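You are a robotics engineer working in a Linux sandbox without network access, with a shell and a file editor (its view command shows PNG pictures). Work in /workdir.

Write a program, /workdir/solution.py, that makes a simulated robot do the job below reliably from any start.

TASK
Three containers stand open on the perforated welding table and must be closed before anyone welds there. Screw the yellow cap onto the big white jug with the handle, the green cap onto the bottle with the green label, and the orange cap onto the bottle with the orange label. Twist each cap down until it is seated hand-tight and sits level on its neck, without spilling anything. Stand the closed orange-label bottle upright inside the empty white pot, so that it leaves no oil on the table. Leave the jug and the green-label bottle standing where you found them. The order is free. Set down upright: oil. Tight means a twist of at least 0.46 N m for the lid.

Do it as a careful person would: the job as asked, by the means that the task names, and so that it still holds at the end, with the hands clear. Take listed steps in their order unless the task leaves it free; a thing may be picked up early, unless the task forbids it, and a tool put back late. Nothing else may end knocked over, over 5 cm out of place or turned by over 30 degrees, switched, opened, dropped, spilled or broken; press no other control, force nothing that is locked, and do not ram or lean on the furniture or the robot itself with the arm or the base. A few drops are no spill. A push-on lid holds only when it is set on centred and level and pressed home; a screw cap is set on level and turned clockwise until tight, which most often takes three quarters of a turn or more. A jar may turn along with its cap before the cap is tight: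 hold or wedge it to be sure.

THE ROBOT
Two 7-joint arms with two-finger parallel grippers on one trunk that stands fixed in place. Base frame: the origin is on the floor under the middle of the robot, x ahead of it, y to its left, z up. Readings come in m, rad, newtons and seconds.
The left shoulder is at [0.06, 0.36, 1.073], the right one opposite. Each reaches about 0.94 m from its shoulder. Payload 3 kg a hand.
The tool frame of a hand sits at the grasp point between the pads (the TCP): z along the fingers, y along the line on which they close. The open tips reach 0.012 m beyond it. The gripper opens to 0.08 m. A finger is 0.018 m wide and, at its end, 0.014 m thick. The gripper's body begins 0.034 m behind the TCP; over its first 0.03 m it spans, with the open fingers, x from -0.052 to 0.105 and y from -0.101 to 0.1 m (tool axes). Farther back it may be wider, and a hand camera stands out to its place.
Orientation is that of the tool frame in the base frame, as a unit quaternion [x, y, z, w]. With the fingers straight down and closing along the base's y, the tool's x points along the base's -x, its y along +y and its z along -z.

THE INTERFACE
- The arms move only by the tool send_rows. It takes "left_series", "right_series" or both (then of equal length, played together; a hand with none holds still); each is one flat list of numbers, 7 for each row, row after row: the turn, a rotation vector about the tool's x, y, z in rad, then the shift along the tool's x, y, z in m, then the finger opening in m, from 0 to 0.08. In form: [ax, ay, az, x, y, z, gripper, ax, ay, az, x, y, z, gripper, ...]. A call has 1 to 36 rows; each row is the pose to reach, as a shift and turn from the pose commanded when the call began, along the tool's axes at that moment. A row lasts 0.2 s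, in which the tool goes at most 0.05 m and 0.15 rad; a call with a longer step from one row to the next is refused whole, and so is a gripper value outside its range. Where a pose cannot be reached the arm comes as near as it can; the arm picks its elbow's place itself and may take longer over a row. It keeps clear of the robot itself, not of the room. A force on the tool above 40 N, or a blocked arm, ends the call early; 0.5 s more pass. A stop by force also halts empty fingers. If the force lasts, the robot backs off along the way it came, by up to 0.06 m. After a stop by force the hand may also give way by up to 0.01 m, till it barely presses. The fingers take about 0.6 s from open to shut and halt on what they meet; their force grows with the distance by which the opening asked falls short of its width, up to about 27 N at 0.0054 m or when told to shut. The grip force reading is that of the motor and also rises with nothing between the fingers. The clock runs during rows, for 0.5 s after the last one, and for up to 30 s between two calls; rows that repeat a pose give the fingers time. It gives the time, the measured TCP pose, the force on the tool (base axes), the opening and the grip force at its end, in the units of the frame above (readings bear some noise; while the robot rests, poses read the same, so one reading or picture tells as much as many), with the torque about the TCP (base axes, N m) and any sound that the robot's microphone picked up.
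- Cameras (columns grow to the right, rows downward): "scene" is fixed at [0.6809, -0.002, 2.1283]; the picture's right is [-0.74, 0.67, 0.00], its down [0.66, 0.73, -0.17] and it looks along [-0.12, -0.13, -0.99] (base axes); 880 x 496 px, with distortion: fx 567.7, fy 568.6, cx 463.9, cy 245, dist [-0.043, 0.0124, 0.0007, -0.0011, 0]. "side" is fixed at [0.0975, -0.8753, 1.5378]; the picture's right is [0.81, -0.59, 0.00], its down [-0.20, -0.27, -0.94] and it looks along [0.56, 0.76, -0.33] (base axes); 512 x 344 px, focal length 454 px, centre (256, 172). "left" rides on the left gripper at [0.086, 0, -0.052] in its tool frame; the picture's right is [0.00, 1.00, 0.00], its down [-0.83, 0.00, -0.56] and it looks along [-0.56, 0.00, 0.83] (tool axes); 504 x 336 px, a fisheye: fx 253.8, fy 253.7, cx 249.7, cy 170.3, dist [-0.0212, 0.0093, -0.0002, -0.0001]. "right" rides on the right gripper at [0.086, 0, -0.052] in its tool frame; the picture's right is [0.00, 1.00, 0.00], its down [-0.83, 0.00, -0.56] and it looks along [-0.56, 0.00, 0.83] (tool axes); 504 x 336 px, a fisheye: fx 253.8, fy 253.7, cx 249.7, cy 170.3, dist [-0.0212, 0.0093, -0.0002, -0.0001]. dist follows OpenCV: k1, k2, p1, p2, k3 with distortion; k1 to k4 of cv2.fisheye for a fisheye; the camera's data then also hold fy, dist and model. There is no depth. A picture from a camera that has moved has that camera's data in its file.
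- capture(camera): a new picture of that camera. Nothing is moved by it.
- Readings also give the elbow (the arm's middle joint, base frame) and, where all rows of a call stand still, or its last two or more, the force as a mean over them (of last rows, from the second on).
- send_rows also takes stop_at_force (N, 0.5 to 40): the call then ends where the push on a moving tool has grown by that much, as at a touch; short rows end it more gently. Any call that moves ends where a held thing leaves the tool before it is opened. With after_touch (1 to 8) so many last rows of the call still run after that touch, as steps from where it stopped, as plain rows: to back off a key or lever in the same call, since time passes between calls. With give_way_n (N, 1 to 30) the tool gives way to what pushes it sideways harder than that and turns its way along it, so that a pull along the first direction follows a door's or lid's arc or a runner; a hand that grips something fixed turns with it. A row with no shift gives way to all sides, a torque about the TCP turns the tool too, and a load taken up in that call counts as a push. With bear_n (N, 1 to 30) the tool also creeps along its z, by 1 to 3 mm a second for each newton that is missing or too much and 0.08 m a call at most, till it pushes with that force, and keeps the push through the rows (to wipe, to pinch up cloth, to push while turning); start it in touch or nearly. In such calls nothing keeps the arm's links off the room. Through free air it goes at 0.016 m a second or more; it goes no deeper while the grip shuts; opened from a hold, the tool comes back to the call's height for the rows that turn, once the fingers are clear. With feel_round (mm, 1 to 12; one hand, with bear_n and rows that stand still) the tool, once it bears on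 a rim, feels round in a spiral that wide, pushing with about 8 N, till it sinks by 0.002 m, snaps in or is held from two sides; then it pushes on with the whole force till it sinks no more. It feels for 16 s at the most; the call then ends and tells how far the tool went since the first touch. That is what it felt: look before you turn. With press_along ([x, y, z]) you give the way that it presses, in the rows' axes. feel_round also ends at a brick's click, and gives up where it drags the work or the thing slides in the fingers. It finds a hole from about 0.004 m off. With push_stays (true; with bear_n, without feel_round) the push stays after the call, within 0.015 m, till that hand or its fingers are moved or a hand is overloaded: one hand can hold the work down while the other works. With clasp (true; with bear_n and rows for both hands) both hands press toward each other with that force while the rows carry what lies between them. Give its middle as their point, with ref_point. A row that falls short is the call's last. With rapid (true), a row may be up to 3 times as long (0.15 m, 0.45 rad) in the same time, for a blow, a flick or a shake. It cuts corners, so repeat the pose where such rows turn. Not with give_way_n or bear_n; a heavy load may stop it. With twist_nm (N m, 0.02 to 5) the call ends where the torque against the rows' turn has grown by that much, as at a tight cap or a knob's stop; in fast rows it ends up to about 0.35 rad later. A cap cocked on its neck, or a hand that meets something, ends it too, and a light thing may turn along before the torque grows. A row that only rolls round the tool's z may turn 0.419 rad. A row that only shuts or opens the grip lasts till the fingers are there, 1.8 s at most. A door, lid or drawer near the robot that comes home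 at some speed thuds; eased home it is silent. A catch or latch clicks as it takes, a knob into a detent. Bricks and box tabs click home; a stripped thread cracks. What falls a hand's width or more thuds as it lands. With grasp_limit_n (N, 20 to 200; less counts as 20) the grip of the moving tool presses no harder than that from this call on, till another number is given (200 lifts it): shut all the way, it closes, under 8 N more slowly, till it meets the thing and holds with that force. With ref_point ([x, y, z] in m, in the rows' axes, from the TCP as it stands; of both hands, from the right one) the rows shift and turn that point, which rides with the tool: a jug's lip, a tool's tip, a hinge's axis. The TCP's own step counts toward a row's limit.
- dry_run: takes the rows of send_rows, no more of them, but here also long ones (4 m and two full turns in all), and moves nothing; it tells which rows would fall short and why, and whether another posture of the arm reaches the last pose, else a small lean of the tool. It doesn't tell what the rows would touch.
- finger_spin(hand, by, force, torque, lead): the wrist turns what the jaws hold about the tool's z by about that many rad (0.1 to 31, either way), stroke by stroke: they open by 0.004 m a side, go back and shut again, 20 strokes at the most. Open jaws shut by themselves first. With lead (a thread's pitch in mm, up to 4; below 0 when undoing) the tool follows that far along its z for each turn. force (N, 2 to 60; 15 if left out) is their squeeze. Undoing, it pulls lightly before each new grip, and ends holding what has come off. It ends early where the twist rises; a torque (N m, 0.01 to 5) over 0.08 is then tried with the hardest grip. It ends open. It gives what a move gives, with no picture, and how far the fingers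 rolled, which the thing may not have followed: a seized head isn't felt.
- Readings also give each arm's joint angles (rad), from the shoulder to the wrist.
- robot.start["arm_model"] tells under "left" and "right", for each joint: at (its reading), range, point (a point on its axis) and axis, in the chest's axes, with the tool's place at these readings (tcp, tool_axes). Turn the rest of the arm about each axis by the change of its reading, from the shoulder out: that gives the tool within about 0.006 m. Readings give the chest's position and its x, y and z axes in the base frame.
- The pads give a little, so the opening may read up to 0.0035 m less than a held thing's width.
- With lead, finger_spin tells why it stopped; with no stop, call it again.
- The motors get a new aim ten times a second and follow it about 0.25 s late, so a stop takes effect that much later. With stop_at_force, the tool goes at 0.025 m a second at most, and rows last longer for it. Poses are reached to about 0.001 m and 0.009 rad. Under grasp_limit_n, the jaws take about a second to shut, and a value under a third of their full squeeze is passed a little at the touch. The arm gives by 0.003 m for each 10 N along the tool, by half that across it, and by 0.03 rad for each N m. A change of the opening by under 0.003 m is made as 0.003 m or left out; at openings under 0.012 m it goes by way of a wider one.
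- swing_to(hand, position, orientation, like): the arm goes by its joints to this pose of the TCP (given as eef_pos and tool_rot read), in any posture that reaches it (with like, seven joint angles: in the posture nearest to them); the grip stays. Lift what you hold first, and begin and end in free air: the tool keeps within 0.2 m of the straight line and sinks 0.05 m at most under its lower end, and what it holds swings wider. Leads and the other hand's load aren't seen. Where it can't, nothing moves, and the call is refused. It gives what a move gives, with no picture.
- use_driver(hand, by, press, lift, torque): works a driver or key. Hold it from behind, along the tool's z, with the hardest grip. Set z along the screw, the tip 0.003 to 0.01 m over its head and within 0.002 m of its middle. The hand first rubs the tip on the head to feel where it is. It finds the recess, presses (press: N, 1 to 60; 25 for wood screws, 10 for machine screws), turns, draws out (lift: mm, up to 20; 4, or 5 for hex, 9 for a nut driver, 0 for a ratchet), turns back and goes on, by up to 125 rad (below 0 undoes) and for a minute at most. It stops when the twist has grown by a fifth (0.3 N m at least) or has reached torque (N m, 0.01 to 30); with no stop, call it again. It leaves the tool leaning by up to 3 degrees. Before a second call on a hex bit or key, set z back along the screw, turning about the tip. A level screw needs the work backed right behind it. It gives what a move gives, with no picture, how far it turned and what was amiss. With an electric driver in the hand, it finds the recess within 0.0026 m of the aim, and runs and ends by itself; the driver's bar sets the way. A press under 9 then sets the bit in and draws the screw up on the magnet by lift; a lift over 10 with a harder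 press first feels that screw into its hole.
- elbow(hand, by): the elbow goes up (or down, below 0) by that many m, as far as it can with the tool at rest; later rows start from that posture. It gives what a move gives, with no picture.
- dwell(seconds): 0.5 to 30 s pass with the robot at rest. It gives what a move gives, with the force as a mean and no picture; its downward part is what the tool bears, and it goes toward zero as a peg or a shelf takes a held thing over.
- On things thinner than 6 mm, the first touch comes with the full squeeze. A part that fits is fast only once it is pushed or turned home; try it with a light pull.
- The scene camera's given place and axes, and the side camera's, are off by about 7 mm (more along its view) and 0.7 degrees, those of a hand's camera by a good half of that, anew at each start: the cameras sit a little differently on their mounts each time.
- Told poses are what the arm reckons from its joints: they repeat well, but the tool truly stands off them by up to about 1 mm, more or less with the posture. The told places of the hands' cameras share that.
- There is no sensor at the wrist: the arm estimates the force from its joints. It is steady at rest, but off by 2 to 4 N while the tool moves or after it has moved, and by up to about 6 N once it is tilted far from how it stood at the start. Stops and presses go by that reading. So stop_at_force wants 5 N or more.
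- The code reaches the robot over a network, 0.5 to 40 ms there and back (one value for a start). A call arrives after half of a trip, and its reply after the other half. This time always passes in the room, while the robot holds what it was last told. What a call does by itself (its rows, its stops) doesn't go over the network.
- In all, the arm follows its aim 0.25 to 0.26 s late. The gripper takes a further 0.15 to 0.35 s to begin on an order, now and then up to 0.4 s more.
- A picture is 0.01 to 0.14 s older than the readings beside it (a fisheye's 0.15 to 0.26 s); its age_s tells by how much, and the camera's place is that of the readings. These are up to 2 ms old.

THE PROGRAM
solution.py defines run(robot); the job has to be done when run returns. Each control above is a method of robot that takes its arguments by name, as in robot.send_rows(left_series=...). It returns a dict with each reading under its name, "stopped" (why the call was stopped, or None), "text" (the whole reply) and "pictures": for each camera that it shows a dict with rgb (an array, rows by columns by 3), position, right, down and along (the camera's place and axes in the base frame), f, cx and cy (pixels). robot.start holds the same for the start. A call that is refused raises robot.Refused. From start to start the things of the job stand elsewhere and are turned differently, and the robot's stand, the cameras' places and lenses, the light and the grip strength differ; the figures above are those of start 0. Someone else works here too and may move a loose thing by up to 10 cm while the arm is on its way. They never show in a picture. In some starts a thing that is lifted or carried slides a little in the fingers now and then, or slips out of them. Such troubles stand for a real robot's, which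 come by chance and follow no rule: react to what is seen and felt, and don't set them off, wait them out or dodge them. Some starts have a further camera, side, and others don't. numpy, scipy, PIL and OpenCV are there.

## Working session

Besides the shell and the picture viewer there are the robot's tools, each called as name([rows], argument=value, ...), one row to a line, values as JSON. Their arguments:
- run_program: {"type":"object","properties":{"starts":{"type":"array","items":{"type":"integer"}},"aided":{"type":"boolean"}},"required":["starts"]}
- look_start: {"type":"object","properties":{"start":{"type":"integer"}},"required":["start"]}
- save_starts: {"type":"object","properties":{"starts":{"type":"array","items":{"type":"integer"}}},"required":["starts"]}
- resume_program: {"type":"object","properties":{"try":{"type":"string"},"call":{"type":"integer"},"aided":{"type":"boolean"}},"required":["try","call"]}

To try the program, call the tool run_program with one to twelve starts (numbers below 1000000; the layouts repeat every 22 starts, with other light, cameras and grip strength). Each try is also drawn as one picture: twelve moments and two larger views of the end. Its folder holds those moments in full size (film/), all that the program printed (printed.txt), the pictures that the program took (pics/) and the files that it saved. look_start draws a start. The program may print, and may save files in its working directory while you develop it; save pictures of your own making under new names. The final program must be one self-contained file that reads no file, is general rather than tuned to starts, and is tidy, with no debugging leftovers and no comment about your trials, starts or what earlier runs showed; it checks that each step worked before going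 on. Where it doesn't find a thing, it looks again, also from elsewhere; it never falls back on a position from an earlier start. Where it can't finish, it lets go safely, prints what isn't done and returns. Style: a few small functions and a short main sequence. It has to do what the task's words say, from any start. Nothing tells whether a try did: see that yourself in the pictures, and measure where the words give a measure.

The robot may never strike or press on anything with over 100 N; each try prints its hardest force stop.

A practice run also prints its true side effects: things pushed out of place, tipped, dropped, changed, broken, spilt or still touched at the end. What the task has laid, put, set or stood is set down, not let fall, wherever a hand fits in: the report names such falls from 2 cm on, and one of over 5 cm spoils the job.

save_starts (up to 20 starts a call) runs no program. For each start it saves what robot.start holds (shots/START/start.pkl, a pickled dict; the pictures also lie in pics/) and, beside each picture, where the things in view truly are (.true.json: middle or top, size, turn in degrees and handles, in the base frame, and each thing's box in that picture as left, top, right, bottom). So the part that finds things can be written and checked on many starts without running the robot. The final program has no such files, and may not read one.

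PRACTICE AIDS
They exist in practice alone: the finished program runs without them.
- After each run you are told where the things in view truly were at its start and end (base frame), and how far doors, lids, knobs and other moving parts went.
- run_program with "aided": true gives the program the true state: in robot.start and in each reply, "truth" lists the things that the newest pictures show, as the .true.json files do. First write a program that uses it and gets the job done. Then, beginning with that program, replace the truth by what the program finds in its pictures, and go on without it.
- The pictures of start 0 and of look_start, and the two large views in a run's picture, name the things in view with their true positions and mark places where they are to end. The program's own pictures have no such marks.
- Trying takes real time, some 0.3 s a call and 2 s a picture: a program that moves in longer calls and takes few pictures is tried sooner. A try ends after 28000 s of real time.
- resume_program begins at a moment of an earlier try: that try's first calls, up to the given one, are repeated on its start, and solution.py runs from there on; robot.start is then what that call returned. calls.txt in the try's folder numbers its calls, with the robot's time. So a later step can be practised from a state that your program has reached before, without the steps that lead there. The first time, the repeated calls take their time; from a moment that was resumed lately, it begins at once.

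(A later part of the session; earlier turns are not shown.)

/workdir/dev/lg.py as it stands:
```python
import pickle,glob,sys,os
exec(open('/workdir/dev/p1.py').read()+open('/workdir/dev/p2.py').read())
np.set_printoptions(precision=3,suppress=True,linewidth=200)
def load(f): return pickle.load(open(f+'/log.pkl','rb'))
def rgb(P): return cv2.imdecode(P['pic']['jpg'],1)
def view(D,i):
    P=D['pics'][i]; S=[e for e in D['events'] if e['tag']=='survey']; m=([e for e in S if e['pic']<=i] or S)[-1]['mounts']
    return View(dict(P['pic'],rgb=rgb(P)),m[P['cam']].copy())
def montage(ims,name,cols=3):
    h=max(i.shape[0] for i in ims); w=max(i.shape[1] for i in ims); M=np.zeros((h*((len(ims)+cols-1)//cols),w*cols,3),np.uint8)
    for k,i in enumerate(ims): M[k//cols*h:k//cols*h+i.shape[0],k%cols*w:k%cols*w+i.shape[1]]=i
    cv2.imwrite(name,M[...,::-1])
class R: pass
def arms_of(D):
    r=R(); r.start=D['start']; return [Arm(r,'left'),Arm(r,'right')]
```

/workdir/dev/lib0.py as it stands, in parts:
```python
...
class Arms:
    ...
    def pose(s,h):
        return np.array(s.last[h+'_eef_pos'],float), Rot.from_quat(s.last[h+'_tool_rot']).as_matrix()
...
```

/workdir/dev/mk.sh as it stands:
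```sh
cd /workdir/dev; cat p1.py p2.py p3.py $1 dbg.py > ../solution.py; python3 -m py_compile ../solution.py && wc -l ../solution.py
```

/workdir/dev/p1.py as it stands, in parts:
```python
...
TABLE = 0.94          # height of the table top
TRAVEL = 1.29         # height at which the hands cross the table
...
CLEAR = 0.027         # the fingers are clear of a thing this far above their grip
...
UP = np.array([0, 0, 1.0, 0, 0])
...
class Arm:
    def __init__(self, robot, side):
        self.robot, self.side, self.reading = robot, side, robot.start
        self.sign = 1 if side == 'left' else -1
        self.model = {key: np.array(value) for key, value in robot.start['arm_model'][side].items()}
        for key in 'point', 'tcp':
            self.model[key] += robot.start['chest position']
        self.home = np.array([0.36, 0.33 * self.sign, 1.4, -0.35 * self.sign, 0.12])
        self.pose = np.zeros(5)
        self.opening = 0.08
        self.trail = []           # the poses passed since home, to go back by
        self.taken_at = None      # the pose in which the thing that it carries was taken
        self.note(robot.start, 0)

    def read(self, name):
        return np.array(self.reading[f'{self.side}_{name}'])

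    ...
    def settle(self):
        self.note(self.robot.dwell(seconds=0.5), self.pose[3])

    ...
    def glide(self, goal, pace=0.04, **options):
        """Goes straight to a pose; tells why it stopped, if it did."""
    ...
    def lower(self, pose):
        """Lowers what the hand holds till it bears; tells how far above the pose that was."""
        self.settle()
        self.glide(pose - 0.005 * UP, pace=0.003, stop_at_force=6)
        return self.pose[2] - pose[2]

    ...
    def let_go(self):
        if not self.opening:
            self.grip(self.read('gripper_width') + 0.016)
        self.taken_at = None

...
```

View /workdir/runs/030_start125/film.png

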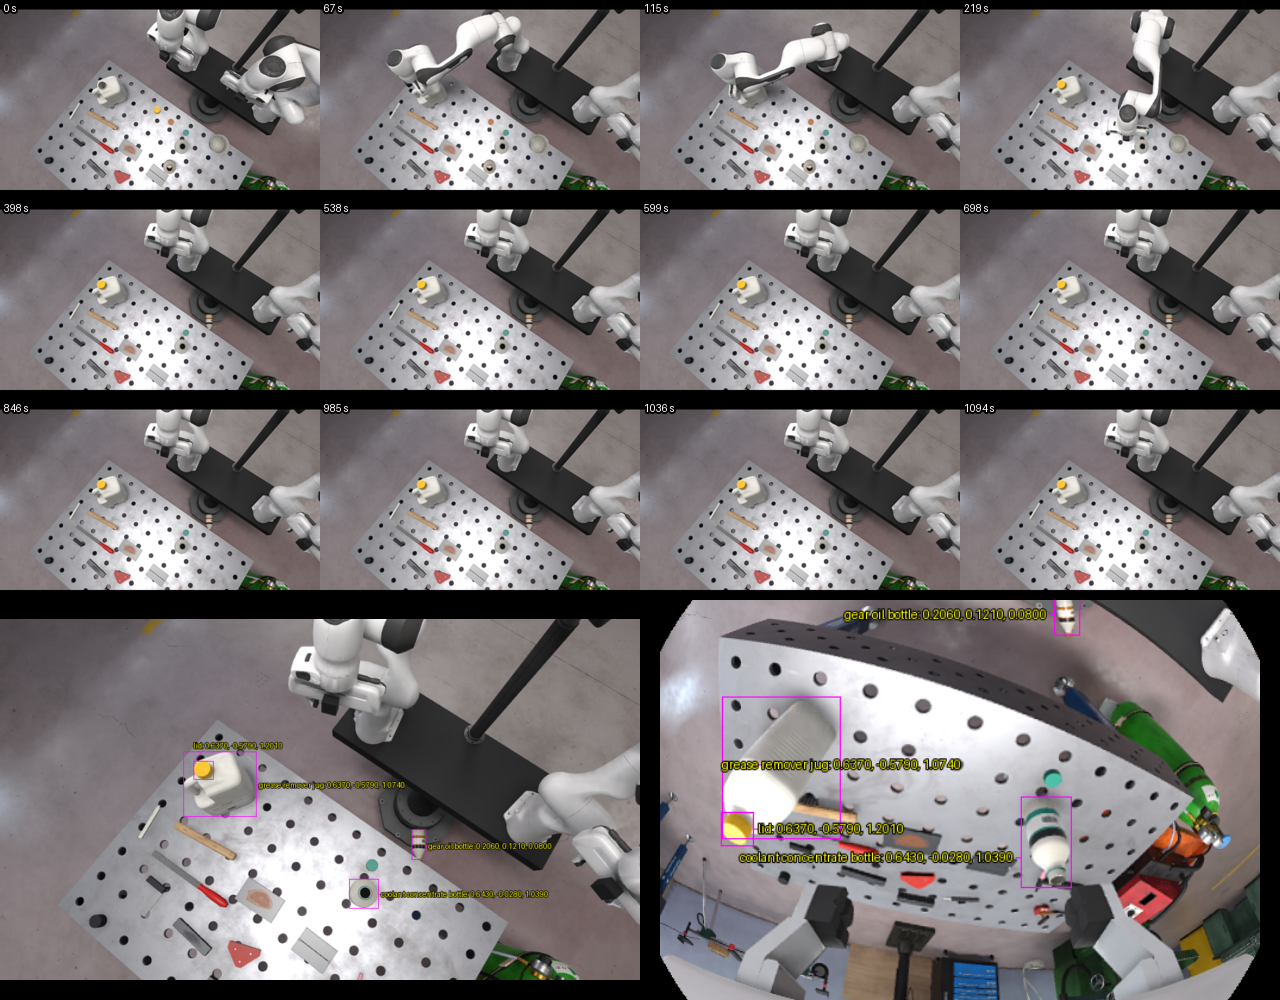

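```bash
cd /workdir; sed -n 310,400p runs/030_start125/calls.txt | cut -c1-200; ls runs/030_start125/pics | head -80
```

```text
310 359.2 s send_rows
311 361.8 s send_rows
312 362.1 s dry_run
313 362.4 s dry_run
314 364.8 s send_rows
315 365.9 s send_rows
316 366.9 s dwell
317 367.0 s capture
318 367.9 s send_rows
319 369.6 s send_rows
320 371.2 s send_rows
321 372.5 s send_rows
322 373.8 s send_rows
323 375.9 s send_rows
324 376.9 s dwell
325 380.8 s send_rows
326 385.0 s send_rows
327 386.2 s send_rows
328 387.2 s dwell
329 387.9 s send_rows
330 388.7 s send_rows
331 390.6 s send_rows
332 394.5 s send_rows
333 395.5 s dwell
334 396.4 s send_rows
335 397.5 s dwell
336 398.2 s send_rows
337 398.2 s capture
338 399.3 s dwell
339 399.4 s capture
340 401.9 s send_rows
341 402.9 s dwell
342 403.0 s capture
343 405.5 s send_rows
344 406.6 s dwell
345 406.6 s capture
346 409.7 s send_rows
347 410.7 s dwell
348 410.8 s capture
349 413.9 s send_rows
350 415.6 s swing_to
351 416.6 s dwell
352 416.6 s capture
353 419.0 s send_rows
354 420.0 s dwell
355 420.1 s capture
356 423.6 s send_rows
357 424.6 s dwell
358 424.7 s capture
359 427.9 s send_rows
360 428.9 s dwell
361 429.0 s capture
362 432.9 s send_rows
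363 436.9 s capture
364 438.0 s dwell
365 438.0 s capture
366 440.4 s send_rows
367 441.5 s dwell
368 443.0 s send_rows
369 444.5 s swing_to
370 445.6 s dwell
371 448.1 s send_rows
372 448.1 s capture
373 449.2 s dwell
374 449.2 s capture
375 451.6 s send_rows
376 452.6 s dwell
377 452.7 s capture
378 455.3 s send_rows
379 456.3 s dwell
380 456.3 s capture
381 459.3 s send_rows
382 460.4 s dwell
383 460.4 s capture
384 463.6 s send_rows
385 465.4 s swing_to
386 466.4 s dwell
387 466.5 s capture
388 468.9 s send_rows
389 469.9 s dwell
390 469.9 s capture
391 472.5 s send_rows
392 473.6 s dwell
393 473.6 s capture
394 476.6 s send_rows
395 477.6 s dwell
396 477.6 s capture
397 480.8 s send_rows
398 482.5 s swing_to
399 486.8 s capture
400 487.9 s dwell
000_left.json
000_left.png
000_right.json
000_right.png
000_scene.json
000_scene.png
000_side.json
000_side.png
006_scene.json
006_scene.png
008_left.json
008_left.png
011_left.json
011_left.png
015_left.json
015_left.png
019_left.json
019_left.png
024_right.json
024_right.png
027_right.json
027_right.png
031_right.json
031_right.png
035_right.json
035_right.png
044_right.json
044_right.png
054_right.json
054_right.png
072_right.json
072_right.png
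159_scene.json
159_scene.png
161_left.json
161_left.png
164_left.json
164_left.png
168_left.json
168_left.png
171_left.json
171_left.png
176_right.json
176_right.png
179_right.json
179_right.png
182_right.json
182_right.png
186_right.json
186_right.png
202_right.json
202_right.png
224_right.json
224_right.png
233_right.json
233_right.png
252_left.json
252_left.png
263_right.json
263_right.png
356_right.json
356_right.png
378_scene.json
378_scene.png
380_left.json
380_left.png
383_left.json
383_left.png
386_left.json
386_left.png
389_left.json
389_left.png
393_right.json
393_right.png
397_right.json
397_right.png
400_right.json
400_right.png
403_right.json
403_right.png
```

```bash
cd /workdir; cat > /tmp/a.py <<'E'
exec(open('/workdir/dev/lg.py').read())
D=load('/workdir/runs/030_start125')
for e in D['events']:
    if e['tag']=='survey': print(e['t'],e['places'])
for i in (12,20,21,22,23,24,25,26,27,28):
    P=D['pics'][i]
    print(i,P['cam'],P['t'],[(t.get('name'),np.round(t.get('middle',t.get('top',0)),3).tolist()) for t in (P['truth'] or [])] if isinstance(P['truth'],list) else P['truth'])
montage([rgb(D['pics'][i]) for i in (24,25,26,28,29,30)],'/tmp/m.png',3)
E
python3 /tmp/a.py | cut -c1-900
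```

```text
40.3 {'yellow cap': array([ 0.54, -0.29,  0.94]), 'orange cap': array([ 0.55, -0.17,  0.94]), 'green cap': array([ 0.55 , -0.049,  0.94 ]), 'pot': array([0.495, 0.154, 0.94 ]), 'green-label bottle': array([ 0.643, -0.027,  0.94 ]), 'orange-label bottle': array([ 0.776, -0.018,  0.94 ]), 'jug': array([ 0.637, -0.578,  0.94 ])}
191.5 {'orange cap': array([ 0.55 , -0.169,  0.94 ]), 'green cap': array([ 0.55 , -0.049,  0.94 ]), 'pot': array([0.495, 0.154, 0.94 ]), 'green-label bottle': array([ 0.643, -0.027,  0.94 ]), 'orange-label bottle': array([ 0.776, -0.018,  0.94 ]), 'jug': array([ 0.637, -0.578,  0.94 ])}
12 scene 156.6 [('grease remover jug', 0), ('coolant concentrate bottle', 0), ('gear oil bottle', 0), ('drip pot', [0.496, 0.152, 0.944]), ('lid', 0)]
20 right 186.2 [('grease remover jug', 0), ('coolant concentrate bottle', 0), ('gear oil bottle', 0), ('drip pot', [0.496, 0.152, 0.944]), ('lid', 0), ('drip pot', 0), ('lid', 0)]
21 right 203.0 [('grease remover jug', 0), ('coolant concentrate bottle', 0), ('gear oil bottle', 0), ('drip pot', [0.496, 0.152, 0.944]), ('tacked weld coupon', 0), ('lid', 0), ('lid', 0), ('steel plate', 0), ('tig torch', 0), ('drip pot', 0), ('welding magnet', 0), ('centre punch', 0)]
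22 right 227.7 [('grease remover jug', 0), ('coolant concentrate bottle', 0), ('gear oil bottle', 0), ('drip pot', [0.496, 0.152, 0.944]), ('lid', 0), ('lid', 0), ('steel plate', 0), ('drip pot', 0), ('tacked weld coupon', 0)]
23 right 238.1 [('grease remover jug', 0), ('coolant concentrate bottle', 0), ('gear oil bottle', 0), ('drip pot', [0.496, 0.152, 0.944]), ('lid', 0), ('lid', 0), ('tacked weld coupon', 0), ('steel plate', 0), ('drip pot', 0), ('welding magnet', 0), ('lid', 0)]
24 left 257.0 [('grease remover jug', 0), ('coolant concentrate bottle', 0), ('gear oil bottle', 0), ('drip pot', [0.496, 0.152, 0.944]), ('lid', 0), ('lid', 0), ('lid', 0), ('tacked weld coupon', 0), ('steel plate', 0)]
25 right 274.1 [('grease remover jug', 0), ('coolant concentrate bottle', 0), ('gear oil bottle', 0), ('drip pot', [0.496, 0.152, 0.944]), ('lid', 0), ('lid', 0), ('tacked weld coupon', 0), ('steel plate', 0), ('drip pot', 0), ('welding magnet', 0), ('tig torch', 0), ('hand file', 0), ('lid', 0), ('centre punch', 0)]
26 right 366.9 [('grease remover jug', 0), ('coolant concentrate bottle', 0), ('gear oil bottle', 0), ('drip pot', [0.496, 0.152, 0.944]), ('lid', 0), ('lid', 0), ('tacked weld coupon', 0), ('steel plate', 0), ('drip pot', 0), ('welding magnet', 0), ('lid', 0)]
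27 scene 398.2 [('grease remover jug', 0), ('coolant concentrate bottle', 0), ('gear oil bottle', 0), ('drip pot', [1.081, 0.37, 0.05]), ('lid', 0)]
28 left 399.3 [('grease remover jug', 0), ('coolant concentrate bottle', 0), ('gear oil bottle', 0), ('lid', 0)]
```

View /tmp/m.png

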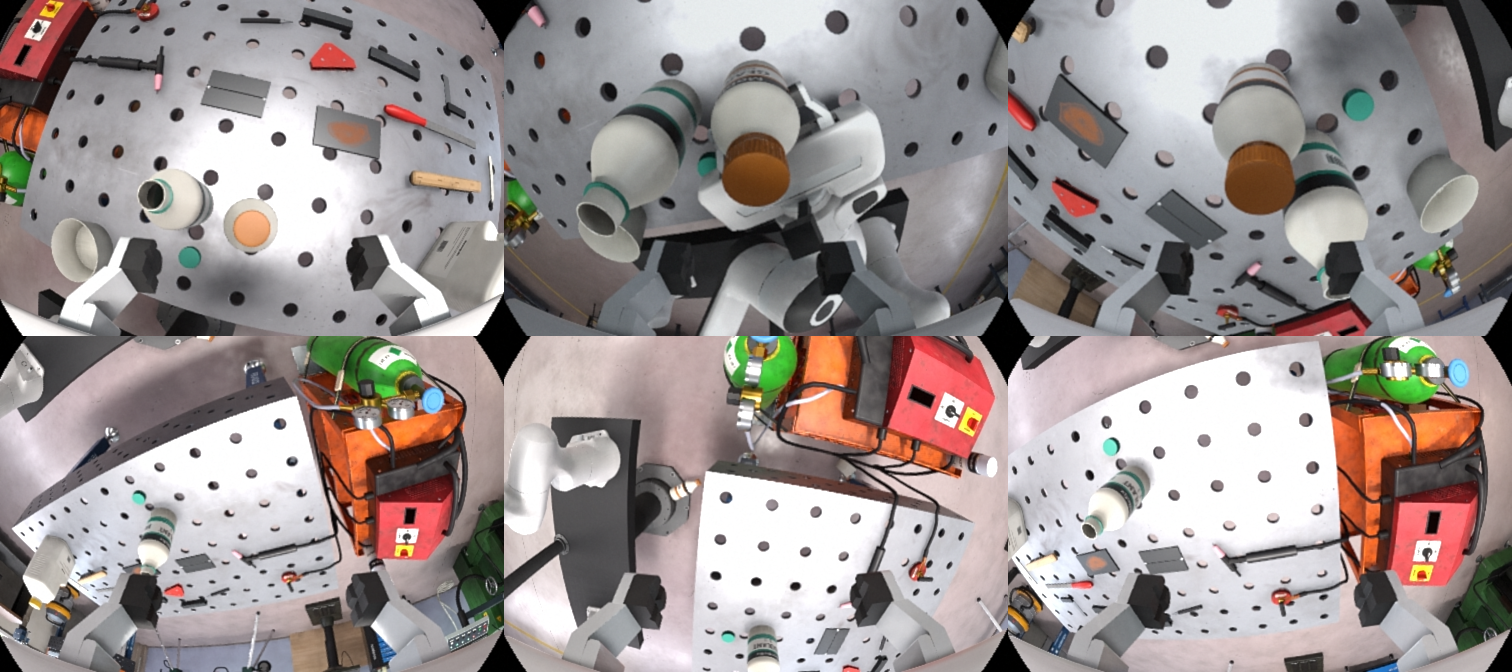

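```bash
cd /workdir; cat dev/e21.py; cat dev/e20.py | head -30; cat > /tmp/a.py <<'E'
exec(open('/workdir/dev/lg.py').read())
D=load('/workdir/runs/030_start125')
for i in (22,25,26,27,28,32):
    P=D['pics'][i]; print(i,P['t'],{k:v for k,v in P['read'].items() if 'right' in k})
print(D['pics'][26]['truth'][:4])
E
python3 /tmp/a.py
```

```text
_plan_put = plan_put
def plan_put(arm, cap, things, floor):
    plan = _plan_put(arm, cap, things, floor)
    if plan: cap.place = np.r_[plan.path[-1, :2], TABLE]; cap.flipped = not getattr(cap, 'flipped', False)
    return plan

def experiment(robot):
    bench = Bench(robot)
    for arm in bench.arms: arm.go_home()
    def flip(vessel, whole=True):
        thing = vessel.cap; tag = 'down' if getattr(thing, 'flipped', False) else 'up'
        plan = plan_carry(bench.arms, thing, vessel.place + [0, 0, vessel.seat], HOVER, bench.others(thing))
        if not plan: print('no plan', thing.name); return
        arm, (gate, hover, take, *_) = plan.arm, plan.path
        LOG('fetch', thing, arm=arm.side, pose=np.degrees(take[3:]))
        arm.opening = thing.width + 0.02
        arm.move(gate, hover)
        view = bench.look(arm); LOG(tag + 'hover', thing); shift = sight(view, thing)
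        arm.move(take + shift + CLEAR * UP)
        arm.move(take + shift, stop_at_force=12)
        arm.take(thing.width)
        arm.taken_at = arm.trail[-1] = arm.pose
        bench.look(arm); LOG(tag + 'held', thing, pose=arm.pose)
        if whole: turn_over(bench, arm, thing)
        else: arm.withdraw()
    for rnd in 0, 1:
        bench.survey()
        for vessel in bench.vessels:
            try:
                flip(vessel, rnd == 0 or vessel is bench.coolant)
            except (Setback, robot.Refused) as e:
                print('Setback', e)
                for arm in sorted(bench.arms, key=lambda arm: -arm.pose[2]): arm.withdraw()
                bench.survey()

def experiment(robot):
    import time
    bench = Bench(robot)
    for arm in bench.arms: arm.go_home()
    J = [t for t in robot.start['truth'] if t['name'].startswith('grease')][0]['centre']
    k = {629: 0, 604: 1, 551: 2, 689: 3, 740: 4, 608: 5}[round(J[0] * 1000)]
    if k == 5:
        arm = bench.arms[1]
        def dry(path):
            P = np.r_[arm.pose[None], path]
            poses = np.concatenate([np.linspace(a, b, 7)[1:] for a, b in zip(P, P[1:])])
            back = Rotation.from_quat(arm.read('tool_rot')).inv()
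            rows = np.c_[(back * attitude(poses)).as_rotvec(), back.apply(poses[:, :3] - arm.pose[:3]), np.full(len(poses), 0.08)]
            t0 = time.time(); r = robot.dry_run(right_series=rows.ravel().tolist()); print('DRY', round(time.time() - t0, 1), {a: b for a, b in r.items() if a != 'pictures'})
        path = np.array([[0.49, 0.28, 1.29, 3.14, -0.77], [0.49, 0.28, 1.21, 3.14, -1.57], [0.49, 0.28, 1.04, 3.14, -1.57]])
        dry(path)
        bench.arms[0].move(np.array([0.25, 0.6, 1.45, 0.3, 0.1]))
        dry(path)
        bench.arms[0].go_home()
        arm.glide(path[0]); print(arm.pose, arm.reading['text'][-500:])
        return
    bench.survey()
    jug = bench.jug
    put_cap_on(bench, jug)
    plan = plan_closing(bench.arms, jug, jug.place, bench.others(jug))[0]
    arm = plan.arm; pose = reach_cap(bench, plan, jug)
    y0 = [t for t in robot.start['truth'] if t['name'].startswith('grease')][0]['yaw']
    def rel():
        T = robot.capture(camera=arm.side)['truth']; PICS.pop()
22 227.7 {'right_eef_pos': [0.549, -0.1697, 1.0155], 'right_tool_rot': [-0.499, 0.866, 0.001, 0.001], 'right_contact_force': [1.4, -0.9, 0.8], 'right_mean force': [1.52, -0.86, 0.92], 'right_wrist_torque': [0.05, 0.12, -0.17], 'right_gripper_width': 0.058, 'right_grasp_force': 0.0, 'right_joint angles': [0.312, -0.003, 0.058, 2.225, 0.002, 0.92, -0.675], 'right_elbow': [0.1359, -0.331, 1.3889]}
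25 274.1 {'right_eef_pos': [0.6359, -0.1341, 1.1831], 'right_tool_rot': [0.991, -0.133, -0.002, -0.001], 'right_contact_force': [0.7, -1.1, 0.8], 'right_mean force': [0.66, -1.12, 0.88], 'right_wrist_torque': [-0.04, 0.0, 0.02], 'right_gripper_width': 0.0536, 'right_grasp_force': 0.0, 'right_joint angles': [0.449, 0.185, -0.084, 1.543, 0.021, 1.417, -2.513], 'right_elbow': [0.1881, -0.3061, 1.3691]}
26 366.9 {'right_eef_pos': [0.6382, -0.1345, 1.1736], 'right_tool_rot': [-0.423, 0.906, 0.001, -0.001], 'right_contact_force': [0.3, -0.8, 0.0], 'right_mean force': [0.44, -0.75, 0.01], 'right_wrist_torque': [0.08, -0.13, -0.09], 'right_gripper_width': 0.058, 'right_grasp_force': 0.0, 'right_joint angles': [0.178, 0.194, 0.216, 1.559, -0.04, 1.396, -0.475], 'right_elbow': [0.1951, -0.3181, 1.3678]}
27 398.2 {'right_eef_pos': [0.3593, -0.3299, 1.4], 'right_tool_rot': [-0.175, 0.983, 0.01, 0.058], 'right_contact_force': [0.6, -0.6, 0.5], 'right_wrist_torque': [-0.02, -0.06, 0.01], 'right_gripper_width': 0.0799, 'right_grasp_force': 0.0, 'right_joint angles': [0.185, -0.675, -0.054, 1.85, -0.009, 1.852, -0.213], 'right_elbow': [-0.07, -0.389, 1.3709]}
28 399.3 {'right_eef_pos': [0.3592, -0.3299, 1.4], 'right_tool_rot': [-0.175, 0.983, 0.01, 0.058], 'right_contact_force': [0.5, -0.9, 0.4], 'right_mean force': [0.47, -0.74, 0.62], 'right_wrist_torque': [0.01, -0.07, 0.01], 'right_gripper_width': 0.0799, 'right_grasp_force': 0.3, 'right_joint angles': [0.185, -0.675, -0.054, 1.85, -0.009, 1.852, -0.213], 'right_elbow': [-0.07, -0.389, 1.3709]}
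32 416.6 {'right_eef_pos': [0.3596, -0.3305, 1.4003], 'right_tool_rot': [-0.175, 0.983, 0.01, 0.058], 'right_contact_force': [1.2, 0.0, 0.4], 'right_mean force': [1.08, 0.01, 0.47], 'right_wrist_torque': [-0.23, 0.13, 0.01], 'right_gripper_width': 0.0799, 'right_grasp_force': 0.1, 'right_joint angles': [0.185, -0.675, -0.054, 1.848, -0.01, 1.852, -0.215], 'right_elbow': [-0.07, -0.389, 1.3709]}
[{'name': 'grease remover jug', 'centre': [0.637, -0.579, 1.074], 'size': [0.17, 0.118, 0.268], 'yaw': -32.0, 'tilt': 0, 'foot_top_z': [0.94, 1.208], 'handles': [[0.696, -0.616, 1.111]]}, {'name': 'coolant concentrate bottle', 'centre': [0.643, -0.028, 1.039], 'size': [0.08, 0.08, 0.198], 'yaw': 167.0, 'tilt': 0, 'foot_top_z': [0.94, 1.138]}, {'name': 'gear oil bottle', 'centre': [0.637, -0.135, 1.029], 'size': [0.072, 0.072, 0.178], 'yaw': 115.0, 'tilt': 0, 'foot_top_z': [0.94, 1.118]}, {'name': 'drip pot', 'top': [0.496, 0.152, 0.944], 'size': [0.072, 0.072], 'yaw': -96.0}]
```

```bash
cd /workdir; cat > dev/e22.py <<'E'

def experiment(robot):
    D = pickle.load(open('/workdir/runs/030_start125/log.pkl', 'rb')) if False else None
    class Rb:
        def __getattr__(s, k): return getattr(robot, k)
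    rb = Rb(); rb.start = dict(START, **{k: v for k, v in robot.start.items() if k.startswith(('left_', 'right_'))})
    arm = Arm(rb, 'right'); arm.opening = 0
    def snap(tag):
        T = None
        for cam in ('side', 'scene', 'left'):
            try: r = robot.capture(camera=cam)
            except Exception as e: continue
            T = (T or []) + r['truth']
        print(tag, arm.pose.round(3), arm.read('joint angles'), arm.read('elbow'), arm.read('contact_force'), arm.read('gripper_width'),
              {t['name']: (t.get('centre'), t.get('tilt')) for t in T if t['name'] in ('gear oil bottle', 'drip pot') and 'centre' in t}, arm.reading.get('stopped'))
    snap('over')
    put = np.array([*arm.pose[:2], TABLE + 0.004 + 0.174, arm.pose[3], 0])
    print('high', arm.lower(put)); snap('lowered')
    arm.let_go(); snap('open')
    arm.glide(arm.pose + CLEAR * UP); snap('clear')
    above = put + (CLEAR + 0.035) * UP
    gate = above.copy(); gate[2] = TRAVEL
    arm.glide(above); snap('away')
    arm.glide(gate); snap('leave')
    arm.opening = 0.08
    for p in np.linspace(arm.pose, arm.home, 5)[1:]:
        arm.glide(p); snap('home')
E
python3 - <<'E'
import pickle,numpy as np
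D=pickle.load(open('/workdir/runs/030_start125/log.pkl','rb'))
S={k:v for k,v in D['start'].items() if k in('arm_model','chest position')}
open('/workdir/dev/e22.py','a').write('START='+repr(S)+'\n')
E
tail -c 600 dev/e22.py; sh dev/mk.sh e22.py
```

```text
0.57596, 3.12414], [-3.64774, 2.07694]], 'point': [[0.06, -0.36, 0.0], [0.06, -0.36, 0.0], [-0.0585, -0.3707, 0.2927], [0.0169, -0.3583, 0.3237], [0.2999, -0.3077, 0.5913], [0.2999, -0.3077, 0.5913], [0.3866, -0.293, 0.4843]], 'axis': [[0.0, 0.0, 1.0], [-0.0901, 0.9959, 0.0], [-0.3751, -0.0339, 0.9264], [-0.1525, 0.988, -0.0255], [0.8466, 0.1439, 0.5125], [-0.1675, 0.9859, -0.0001], [-0.0007, -0.0002, -1.0]], 'slides': [False, False, False, False, False, False, False], 'tcp': [0.3865, -0.293, 0.3843], 'tool_axes': [[-1.0, -0.0003, 0.0007], [-0.0003, 1.0, -0.0002], [-0.0007, -0.0002, -1.0]]}}}
1037 ../solution.py
```

resume_program(try="030_start125", call=323, aided=true)

```text
start 125: the program ran to its end; ended at 397 s after 41 calls; force stops 0; side effects: way oil was dropped, not set down; picture: runs/031_start125/film.png
truly, at the start (base frame, m): grease remover jug middle [0.637, -0.579, 1.074], turned -32.0 degrees; coolant concentrate bottle middle [0.643, -0.028, 1.039], turned 167.0 degrees; gear oil bottle middle [0.776, -0.019, 1.029], turned 114.0 degrees; drip pot top [0.496, 0.152, 0.944], turned -96.0 degrees
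truly, at the end (base frame, m): grease remover jug middle [0.637, -0.579, 1.074], turned -32.0 degrees; coolant concentrate bottle middle [0.643, -0.028, 1.039], turned 167.0 degrees; gear oil bottle middle [0.502, 0.146, 1.033], turned 82.0 degrees; drip pot top [0.494, 0.151, 0.944], turned -73.0 degrees; lid middle [0.502, 0.146, 1.118], turned -20.0 degrees; lid middle [0.637, -0.579, 1.201], turned 3.0 degrees
over [ 4.940e-01  1.540e-01  1.212e+00  8.740e-01 -1.000e-03] [ 0.569  0.442  0.429  1.134 -0.176  1.602  0.082] [ 0.2121 -0.222   1.327 ] [ 0.9 -0.7 -4.1] 0.0374 {'gear oil bottle': ([0.494, 0.154, 1.128], 0), 'drip pot': ([0.496, 0.152, 0.975], 0)} None
high -0.0005999999999999339
lowered [ 0.494  0.154  1.117  0.874 -0.002] [ 0.532  0.403  0.422  1.438 -0.164  1.339  0.089] [ 0.2091 -0.233   1.334 ] [-0.3 -1.1 -2.7] 0.0374 {'gear oil bottle': ([0.494, 0.154, 1.033], 0), 'drip pot': ([0.496, 0.152, 0.975], 0)} stopped in row 17 (right hand): the force on the tool changed by as much as was asked; the commanded pose now lies on the row's line, as far along as the tool got
open [ 0.494  0.154  1.117  0.874 -0.002] [ 0.532  0.403  0.422  1.436 -0.164  1.339  0.089] [ 0.2091 -0.233   1.334 ] [ 0.5 -1.2 -0.2] 0.0533 {'gear oil bottle': ([0.489, 0.158, 1.033], 1), 'drip pot': ([0.496, 0.152, 0.975], 0)} None
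clear [0.493 0.154 1.143 0.874 0.002] [ 0.538  0.396  0.424  1.382 -0.162  1.396  0.089] [ 0.207  -0.2329  1.3359] [ 1.5  0.1 -3.4] 0.0533 {'gear oil bottle': ([0.488, 0.159, 1.059], 1), 'drip pot': ([0.496, 0.152, 0.975], 0)} None
away [0.495 0.153 1.179 0.874 0.002] [ 0.552  0.41   0.424  1.267 -0.166  1.496  0.084] [ 0.208  -0.229   1.3331] [ 0.3 -1.2 -3.6] 0.0533 {'gear oil bottle': ([0.489, 0.158, 1.095], 0), 'drip pot': ([0.496, 0.152, 0.975], 0)} None
leave [0.493 0.154 1.286 0.874 0.002] [ 0.771  0.742  0.353  0.396 -0.262  2.019  0.047] [ 0.2339 -0.151   1.2542] [ 2.1 -0.5 -0.2] 0.0533 {'gear oil bottle': ([0.501, 0.146, 1.033], 1), 'drip pot': ([0.494, 0.151, 0.975], 0)} None
home [0.46  0.032 1.314 0.743 0.029] [ 0.496  0.045  0.29   1.395 -0.01   1.674  0.04 ] [ 0.1311 -0.295   1.3849] [ 1.6 -1.  -0.8] 0.0799 {'gear oil bottle': ([0.502, 0.146, 1.033], 0), 'drip pot': ([0.494, 0.151, 0.975], 0)} None
home [ 0.426 -0.087  1.344  0.616  0.061] [ 0.41  -0.288  0.183  1.684  0.051  1.679 -0.021] [ 0.043  -0.351   1.3989] [1.4 1.1 0.4] 0.0799 {'gear oil bottle': ([0.502, 0.146, 1.033], 0)} None
home [ 0.394 -0.209  1.371  0.475  0.09 ] [ 0.337 -0.529  0.051  1.829  0.04   1.752 -0.084] [-0.025  -0.3851  1.3869] [ 1.1 -0.2  0. ] 0.0799 {'gear oil bottle': ([0.502, 0.146, 1.033], 0)} None
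home [ 0.359 -0.33   1.401  0.35   0.124] [ 0.26  -0.682 -0.091  1.85  -0.038  1.85  -0.176] [-0.0692 -0.402   1.37  ] [1.9 0.5 0.4] 0.0799 {'gear oil bottle': ([0.502, 0.146, 1.033], 0)} None
t 396.4 cpu 2
```

```bash
cd /workdir; ls runs/031_start125 runs/031_start125/pics; cat > /tmp/a.py <<'E'
exec(open('/workdir/dev/lg.py').read())
D=load('/workdir/runs/031_start125')
for i,P in enumerate(D['pics'][:15]): print(i,P['cam'],P['t'],[(t['name'],t.get('centre'),t.get('yaw'),t.get('tilt')) for t in P['truth'] if t['name'] in('gear oil bottle','lid')])
ims=[]
for i in (0,3,6,9,12,15):
    P=D['pics'][i]; im=rgb(P); 
    p=P['pic']; ax=np.array([p['right'],p['down'],p['along']]); c=ax@(np.array([0.494,0.154,1.12])-p['position']); u,v=int(c[0]/c[2]*p['f']+p['cx']),int(c[1]/c[2]*p['f']+p['cy'])
    ims.append(cv2.resize(im[max(v-55,0):v+55,max(u-55,0):u+55],None,fx=4,fy=4,interpolation=cv2.INTER_CUBIC))
montage(ims,'/tmp/m.png',3)
E
python3 /tmp/a.py
```

```text
runs/031_start125:
calls.txt
film
film.png
log.pkl
pics
printed.txt
solution.py

runs/031_start125/pics:
365_side.json
365_side.png
366_scene.json
366_scene.png
367_left.json
367_left.png
371_side.json
371_side.png
372_scene.json
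372_scene.png
373_left.json
373_left.png
375_side.json
375_side.png
376_scene.json
376_scene.png
377_left.json
377_left.png
379_side.json
379_side.png
380_scene.json
380_scene.png
381_left.json
381_left.png
383_side.json
383_side.png
384_scene.json
384_scene.png
385_left.json
385_left.png
387_side.json
387_side.png
388_scene.json
388_scene.png
389_left.json
389_left.png
391_side.json
391_side.png
392_scene.json
392_scene.png
393_left.json
393_left.png
395_side.json
395_side.png
396_scene.json
396_scene.png
397_left.json
397_left.png
399_side.json
399_side.png
400_scene.json
400_scene.png
401_left.json
401_left.png
403_side.json
403_side.png
404_scene.json
404_scene.png
405_left.json
405_left.png
0 side 0 [('gear oil bottle', [0.494, 0.154, 1.128], 115.0, 0), ('lid', [0.494, 0.154, 1.213], 13.0, 0), ('lid', [0.55, -0.05, 0.948], -90.0, 0)]
1 scene 0 [('gear oil bottle', [0.494, 0.154, 1.128], 115.0, 0), ('lid', [0.494, 0.153, 1.213], 13.0, 0), ('lid', [0.55, -0.05, 0.948], -90.0, 0)]
2 left 0 [('gear oil bottle', [0.494, 0.154, 1.128], 115.0, 0), ('lid', [0.494, 0.153, 1.213], 13.0, 0), ('lid', [0.55, -0.05, 0.948], -90.0, 0)]
3 side 385.2 [('gear oil bottle', [0.494, 0.154, 1.033], 115.0, 0), ('lid', [0.494, 0.154, 1.118], 13.0, 0), ('lid', [0.55, -0.05, 0.948], -90.0, 0)]
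4 scene 385.2 [('gear oil bottle', [0.494, 0.154, 1.033], 115.0, 0), ('lid', [0.494, 0.154, 1.118], 13.0, 0), ('lid', [0.55, -0.05, 0.948], -90.0, 0)]
5 left 385.2 [('gear oil bottle', [0.494, 0.154, 1.033], 115.0, 0), ('lid', [0.494, 0.154, 1.118], 13.0, 0), ('lid', [0.55, -0.05, 0.948], -90.0, 0)]
6 side 386.5 [('gear oil bottle', [0.489, 0.158, 1.033], 115.0, 1), ('lid', [0.488, 0.159, 1.118], 13.0, 1), ('lid', [0.55, -0.05, 0.948], -90.0, 0)]
7 scene 386.5 [('gear oil bottle', [0.489, 0.158, 1.033], 115.0, 1), ('lid', [0.488, 0.159, 1.118], 13.0, 1), ('lid', [0.55, -0.05, 0.948], -90.0, 0)]
8 left 386.5 [('gear oil bottle', [0.489, 0.158, 1.033], 115.0, 1), ('lid', [0.488, 0.159, 1.118], 13.0, 1), ('lid', [0.55, -0.05, 0.948], -90.0, 0)]
9 side 387.4 [('gear oil bottle', [0.488, 0.159, 1.059], 115.0, 1), ('lid', [0.487, 0.159, 1.143], 13.0, 1), ('lid', [0.55, -0.05, 0.948], -90.0, 0)]
10 scene 387.4 [('gear oil bottle', [0.488, 0.159, 1.059], 115.0, 1), ('lid', [0.487, 0.159, 1.143], 13.0, 1), ('lid', [0.55, -0.05, 0.948], -90.0, 0)]
11 left 387.4 [('gear oil bottle', [0.488, 0.159, 1.059], 115.0, 1), ('lid', [0.487, 0.159, 1.144], 13.0, 1), ('lid', [0.55, -0.05, 0.948], -90.0, 0)]
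12 side 388.3 [('gear oil bottle', [0.489, 0.158, 1.095], 115.0, 0), ('lid', [0.489, 0.158, 1.179], 13.0, 0), ('lid', [0.55, -0.05, 0.948], -90.0, 0)]
13 scene 388.3 [('gear oil bottle', [0.489, 0.158, 1.095], 115.0, 0), ('lid', [0.489, 0.158, 1.18], 13.0, 0), ('lid', [0.55, -0.05, 0.948], -90.0, 0)]
14 left 388.3 [('gear oil bottle', [0.489, 0.158, 1.095], 115.0, 0), ('lid', [0.488, 0.158, 1.18], 13.0, 0), ('lid', [0.55, -0.05, 0.948], -90.0, 0)]
```

View /tmp/m.png

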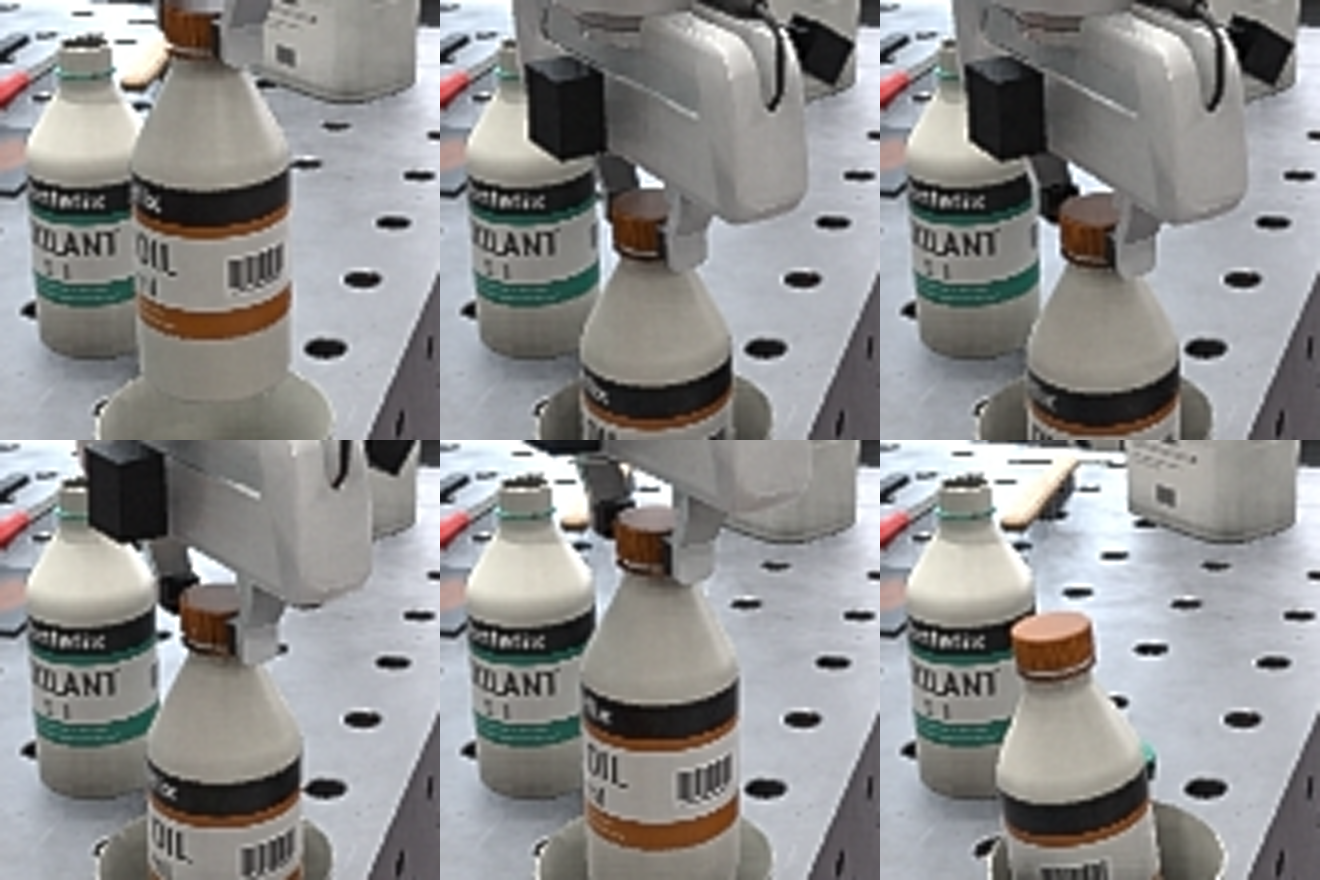

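```bash
cd /workdir; python3 - <<'E'
s=open('dev/e22.py').read()
start=s[s.index('START='):]
open('dev/e22s.py','w').write('\n'+start+'''
def resumed(robot, side='right'):
    class Rb:
        def __getattr__(s, k): return getattr(robot, k)
    rb = Rb(); rb.start = dict(START, **{k: v for k, v in robot.start.items() if k.startswith(('left_', 'right_'))})
    arm = Arm(rb, side); arm.opening = 0
    def snap(tag):
        T = robot.capture(camera=side)['truth']
        print(tag, arm.pose.round(4).tolist(), arm.read('contact_force'), arm.read('wrist_torque'), arm.read('gripper_width'), arm.read('grasp_force'),
              [(t.get('centre'), t.get('yaw'), t.get('tilt')) for t in T if t['name'] in ('gear oil bottle', 'drip pot') and 'centre' in t], (arm.reading.get('stopped') or '')[:40])
    return arm, snap
''')
open('dev/e23.py','w').write(open('dev/e22s.py').read()+'''
def experiment(robot):
    arm, snap = resumed(robot)
    snap('over')
    put = np.array([*arm.pose[:2], TABLE + 0.004 + 0.174, arm.pose[3], 0])
    print('high', arm.lower(put)); snap('lowered')
    arm.let_go(); snap('open')
    p = arm.pose.copy()
    arm.glide(p + 0.01 * UP); arm.settle(); snap('up10')
    arm.glide(p); arm.settle(); snap('back')
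    for d in 0.002, 0.004, 0.006, 0.008:
        arm.glide(p - d * UP); arm.settle(); snap('down %g' % d)
    arm.glide(p + 0.01 * UP); arm.settle(); snap('up10')
''')
E
sh dev/mk.sh e23.py
```

```text
1035 ../solution.py
```

resume_program(try="030_start125", call=323, aided=true)

```text
start 125: the program ran to its end; ended at 399 s after 28 calls; force stops 0; side effects: way oil/cap is still touched; picture: runs/032_start125/film.png
truly, at the start (base frame, m): grease remover jug middle [0.637, -0.579, 1.074], turned -32.0 degrees; coolant concentrate bottle middle [0.643, -0.028, 1.039], turned 167.0 degrees; gear oil bottle middle [0.776, -0.019, 1.029], turned 114.0 degrees; drip pot top [0.496, 0.152, 0.944], turned -96.0 degrees
truly, at the end (base frame, m): grease remover jug middle [0.637, -0.579, 1.074], turned -32.0 degrees; coolant concentrate bottle middle [0.643, -0.028, 1.039], turned 167.0 degrees; gear oil bottle middle [0.488, 0.159, 1.033], turned 115.0 degrees; drip pot top [0.496, 0.152, 0.944], turned -96.0 degrees; lid middle [0.488, 0.159, 1.118], turned 13.0 degrees; drip pot middle [0.496, 0.152, 0.975], turned -96.0 degrees; lid middle [0.55, -0.05, 0.948], turned -90.0 degrees; tig torch middle [0.884, 0.196, 0.952], turned -90.0 degrees
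over [0.4942, 0.1536, 1.2124, 0.8736, -0.001] [ 0.9 -0.7 -4.1] [ 0.   -0.13 -0.05] 0.0374 31.4 [([0.494, 0.154, 1.128], 115.0, 0), ([0.496, 0.152, 0.975], -96.0, 0)] 
high -0.0005999999999999339
lowered [0.4942, 0.1539, 1.1174, 0.8736, -0.0018] [ 0.9 -1.1 -2.6] [-0.15 -0.04  0.02] 0.0374 31.6 [([0.494, 0.154, 1.033], 115.0, 0), ([0.496, 0.152, 0.975], -96.0, 0)] stopped in row 17 (right hand): the forc
open [0.4944, 0.1539, 1.1172, 0.8736, -0.0018] [ 1.5 -1.  -0.5] [-0.12  0.01  0.03] 0.0533 0.0 [([0.489, 0.158, 1.033], 115.0, 1), ([0.496, 0.152, 0.975], -96.0, 0)] 
up10 [0.4943, 0.1537, 1.1259, 0.8736, -0.0018] [ 1.2 -1.1 -3.6] [-0.05  0.05 -0.17] 0.0533 0.1 [([0.489, 0.159, 1.042], 115.0, 0), ([0.496, 0.152, 0.975], -96.0, 0)] 
back [0.4944, 0.1539, 1.1172, 0.8736, -0.0018] [ 1.3 -0.8 -1.2] [-0.06  0.04 -0.14] 0.0533 0.1 [([0.488, 0.159, 1.033], 115.0, 0), ([0.496, 0.152, 0.975], -96.0, 0)] 
down 0.002 [0.4944, 0.154, 1.1159, 0.8718, -0.0034] [ 0.2 -0.6  1.2] [-0.03 -0.1  -0.13] 0.0533 0.1 [([0.488, 0.159, 1.033], 115.0, 0), ([0.496, 0.152, 0.975], -96.0, 0)] 
down 0.004 [0.4944, 0.1539, 1.1137, 0.8736, 0.0008] [ 0.9 -0.5  0.3] [ 0.   -0.01 -0.18] 0.0533 0.1 [([0.488, 0.159, 1.033], 115.0, 0), ([0.496, 0.152, 0.975], -96.0, 0)] 
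down 0.006 [0.4943, 0.1538, 1.1114, 0.8736, 0.0] [ 1.6 -1.5 -0.2] [ 0.04  0.04 -0.1 ] 0.0533 0.1 [([0.488, 0.159, 1.033], 115.0, 0), ([0.496, 0.152, 0.975], -96.0, 0)] 
down 0.008 [0.4943, 0.1539, 1.1094, 0.8736, 0.0] [ 1.5 -0.9  1.4] [ 0.02 -0.01  0.  ] 0.0533 0.1 [([0.488, 0.159, 1.033], 115.0, 0), ([0.496, 0.152, 0.975], -96.0, 0)] 
up10 [0.4941, 0.1541, 1.1269, 0.8736, 0.0] [ 1.1 -0.5 -0.9] [-0.08  0.02  0.04] 0.0533 0.3 [([0.488, 0.159, 1.033], 115.0, 0), ([0.496, 0.152, 0.975], -96.0, 0)] 
t 399.1 cpu 1
```

```bash
cd /workdir; cat > /tmp/b.py <<'E'
exec(open('/workdir/dev/lg.py').read())
D=load('/workdir/runs/'+sys.argv[1])
montage([cv2.resize(rgb(P)[170:336,130:370],None,fx=2,fy=2,interpolation=cv2.INTER_CUBIC) for P in D['pics'][:12]],'/tmp/m.png',3)
E
python3 /tmp/b.py 032_start125
```

```text
(no output)
```

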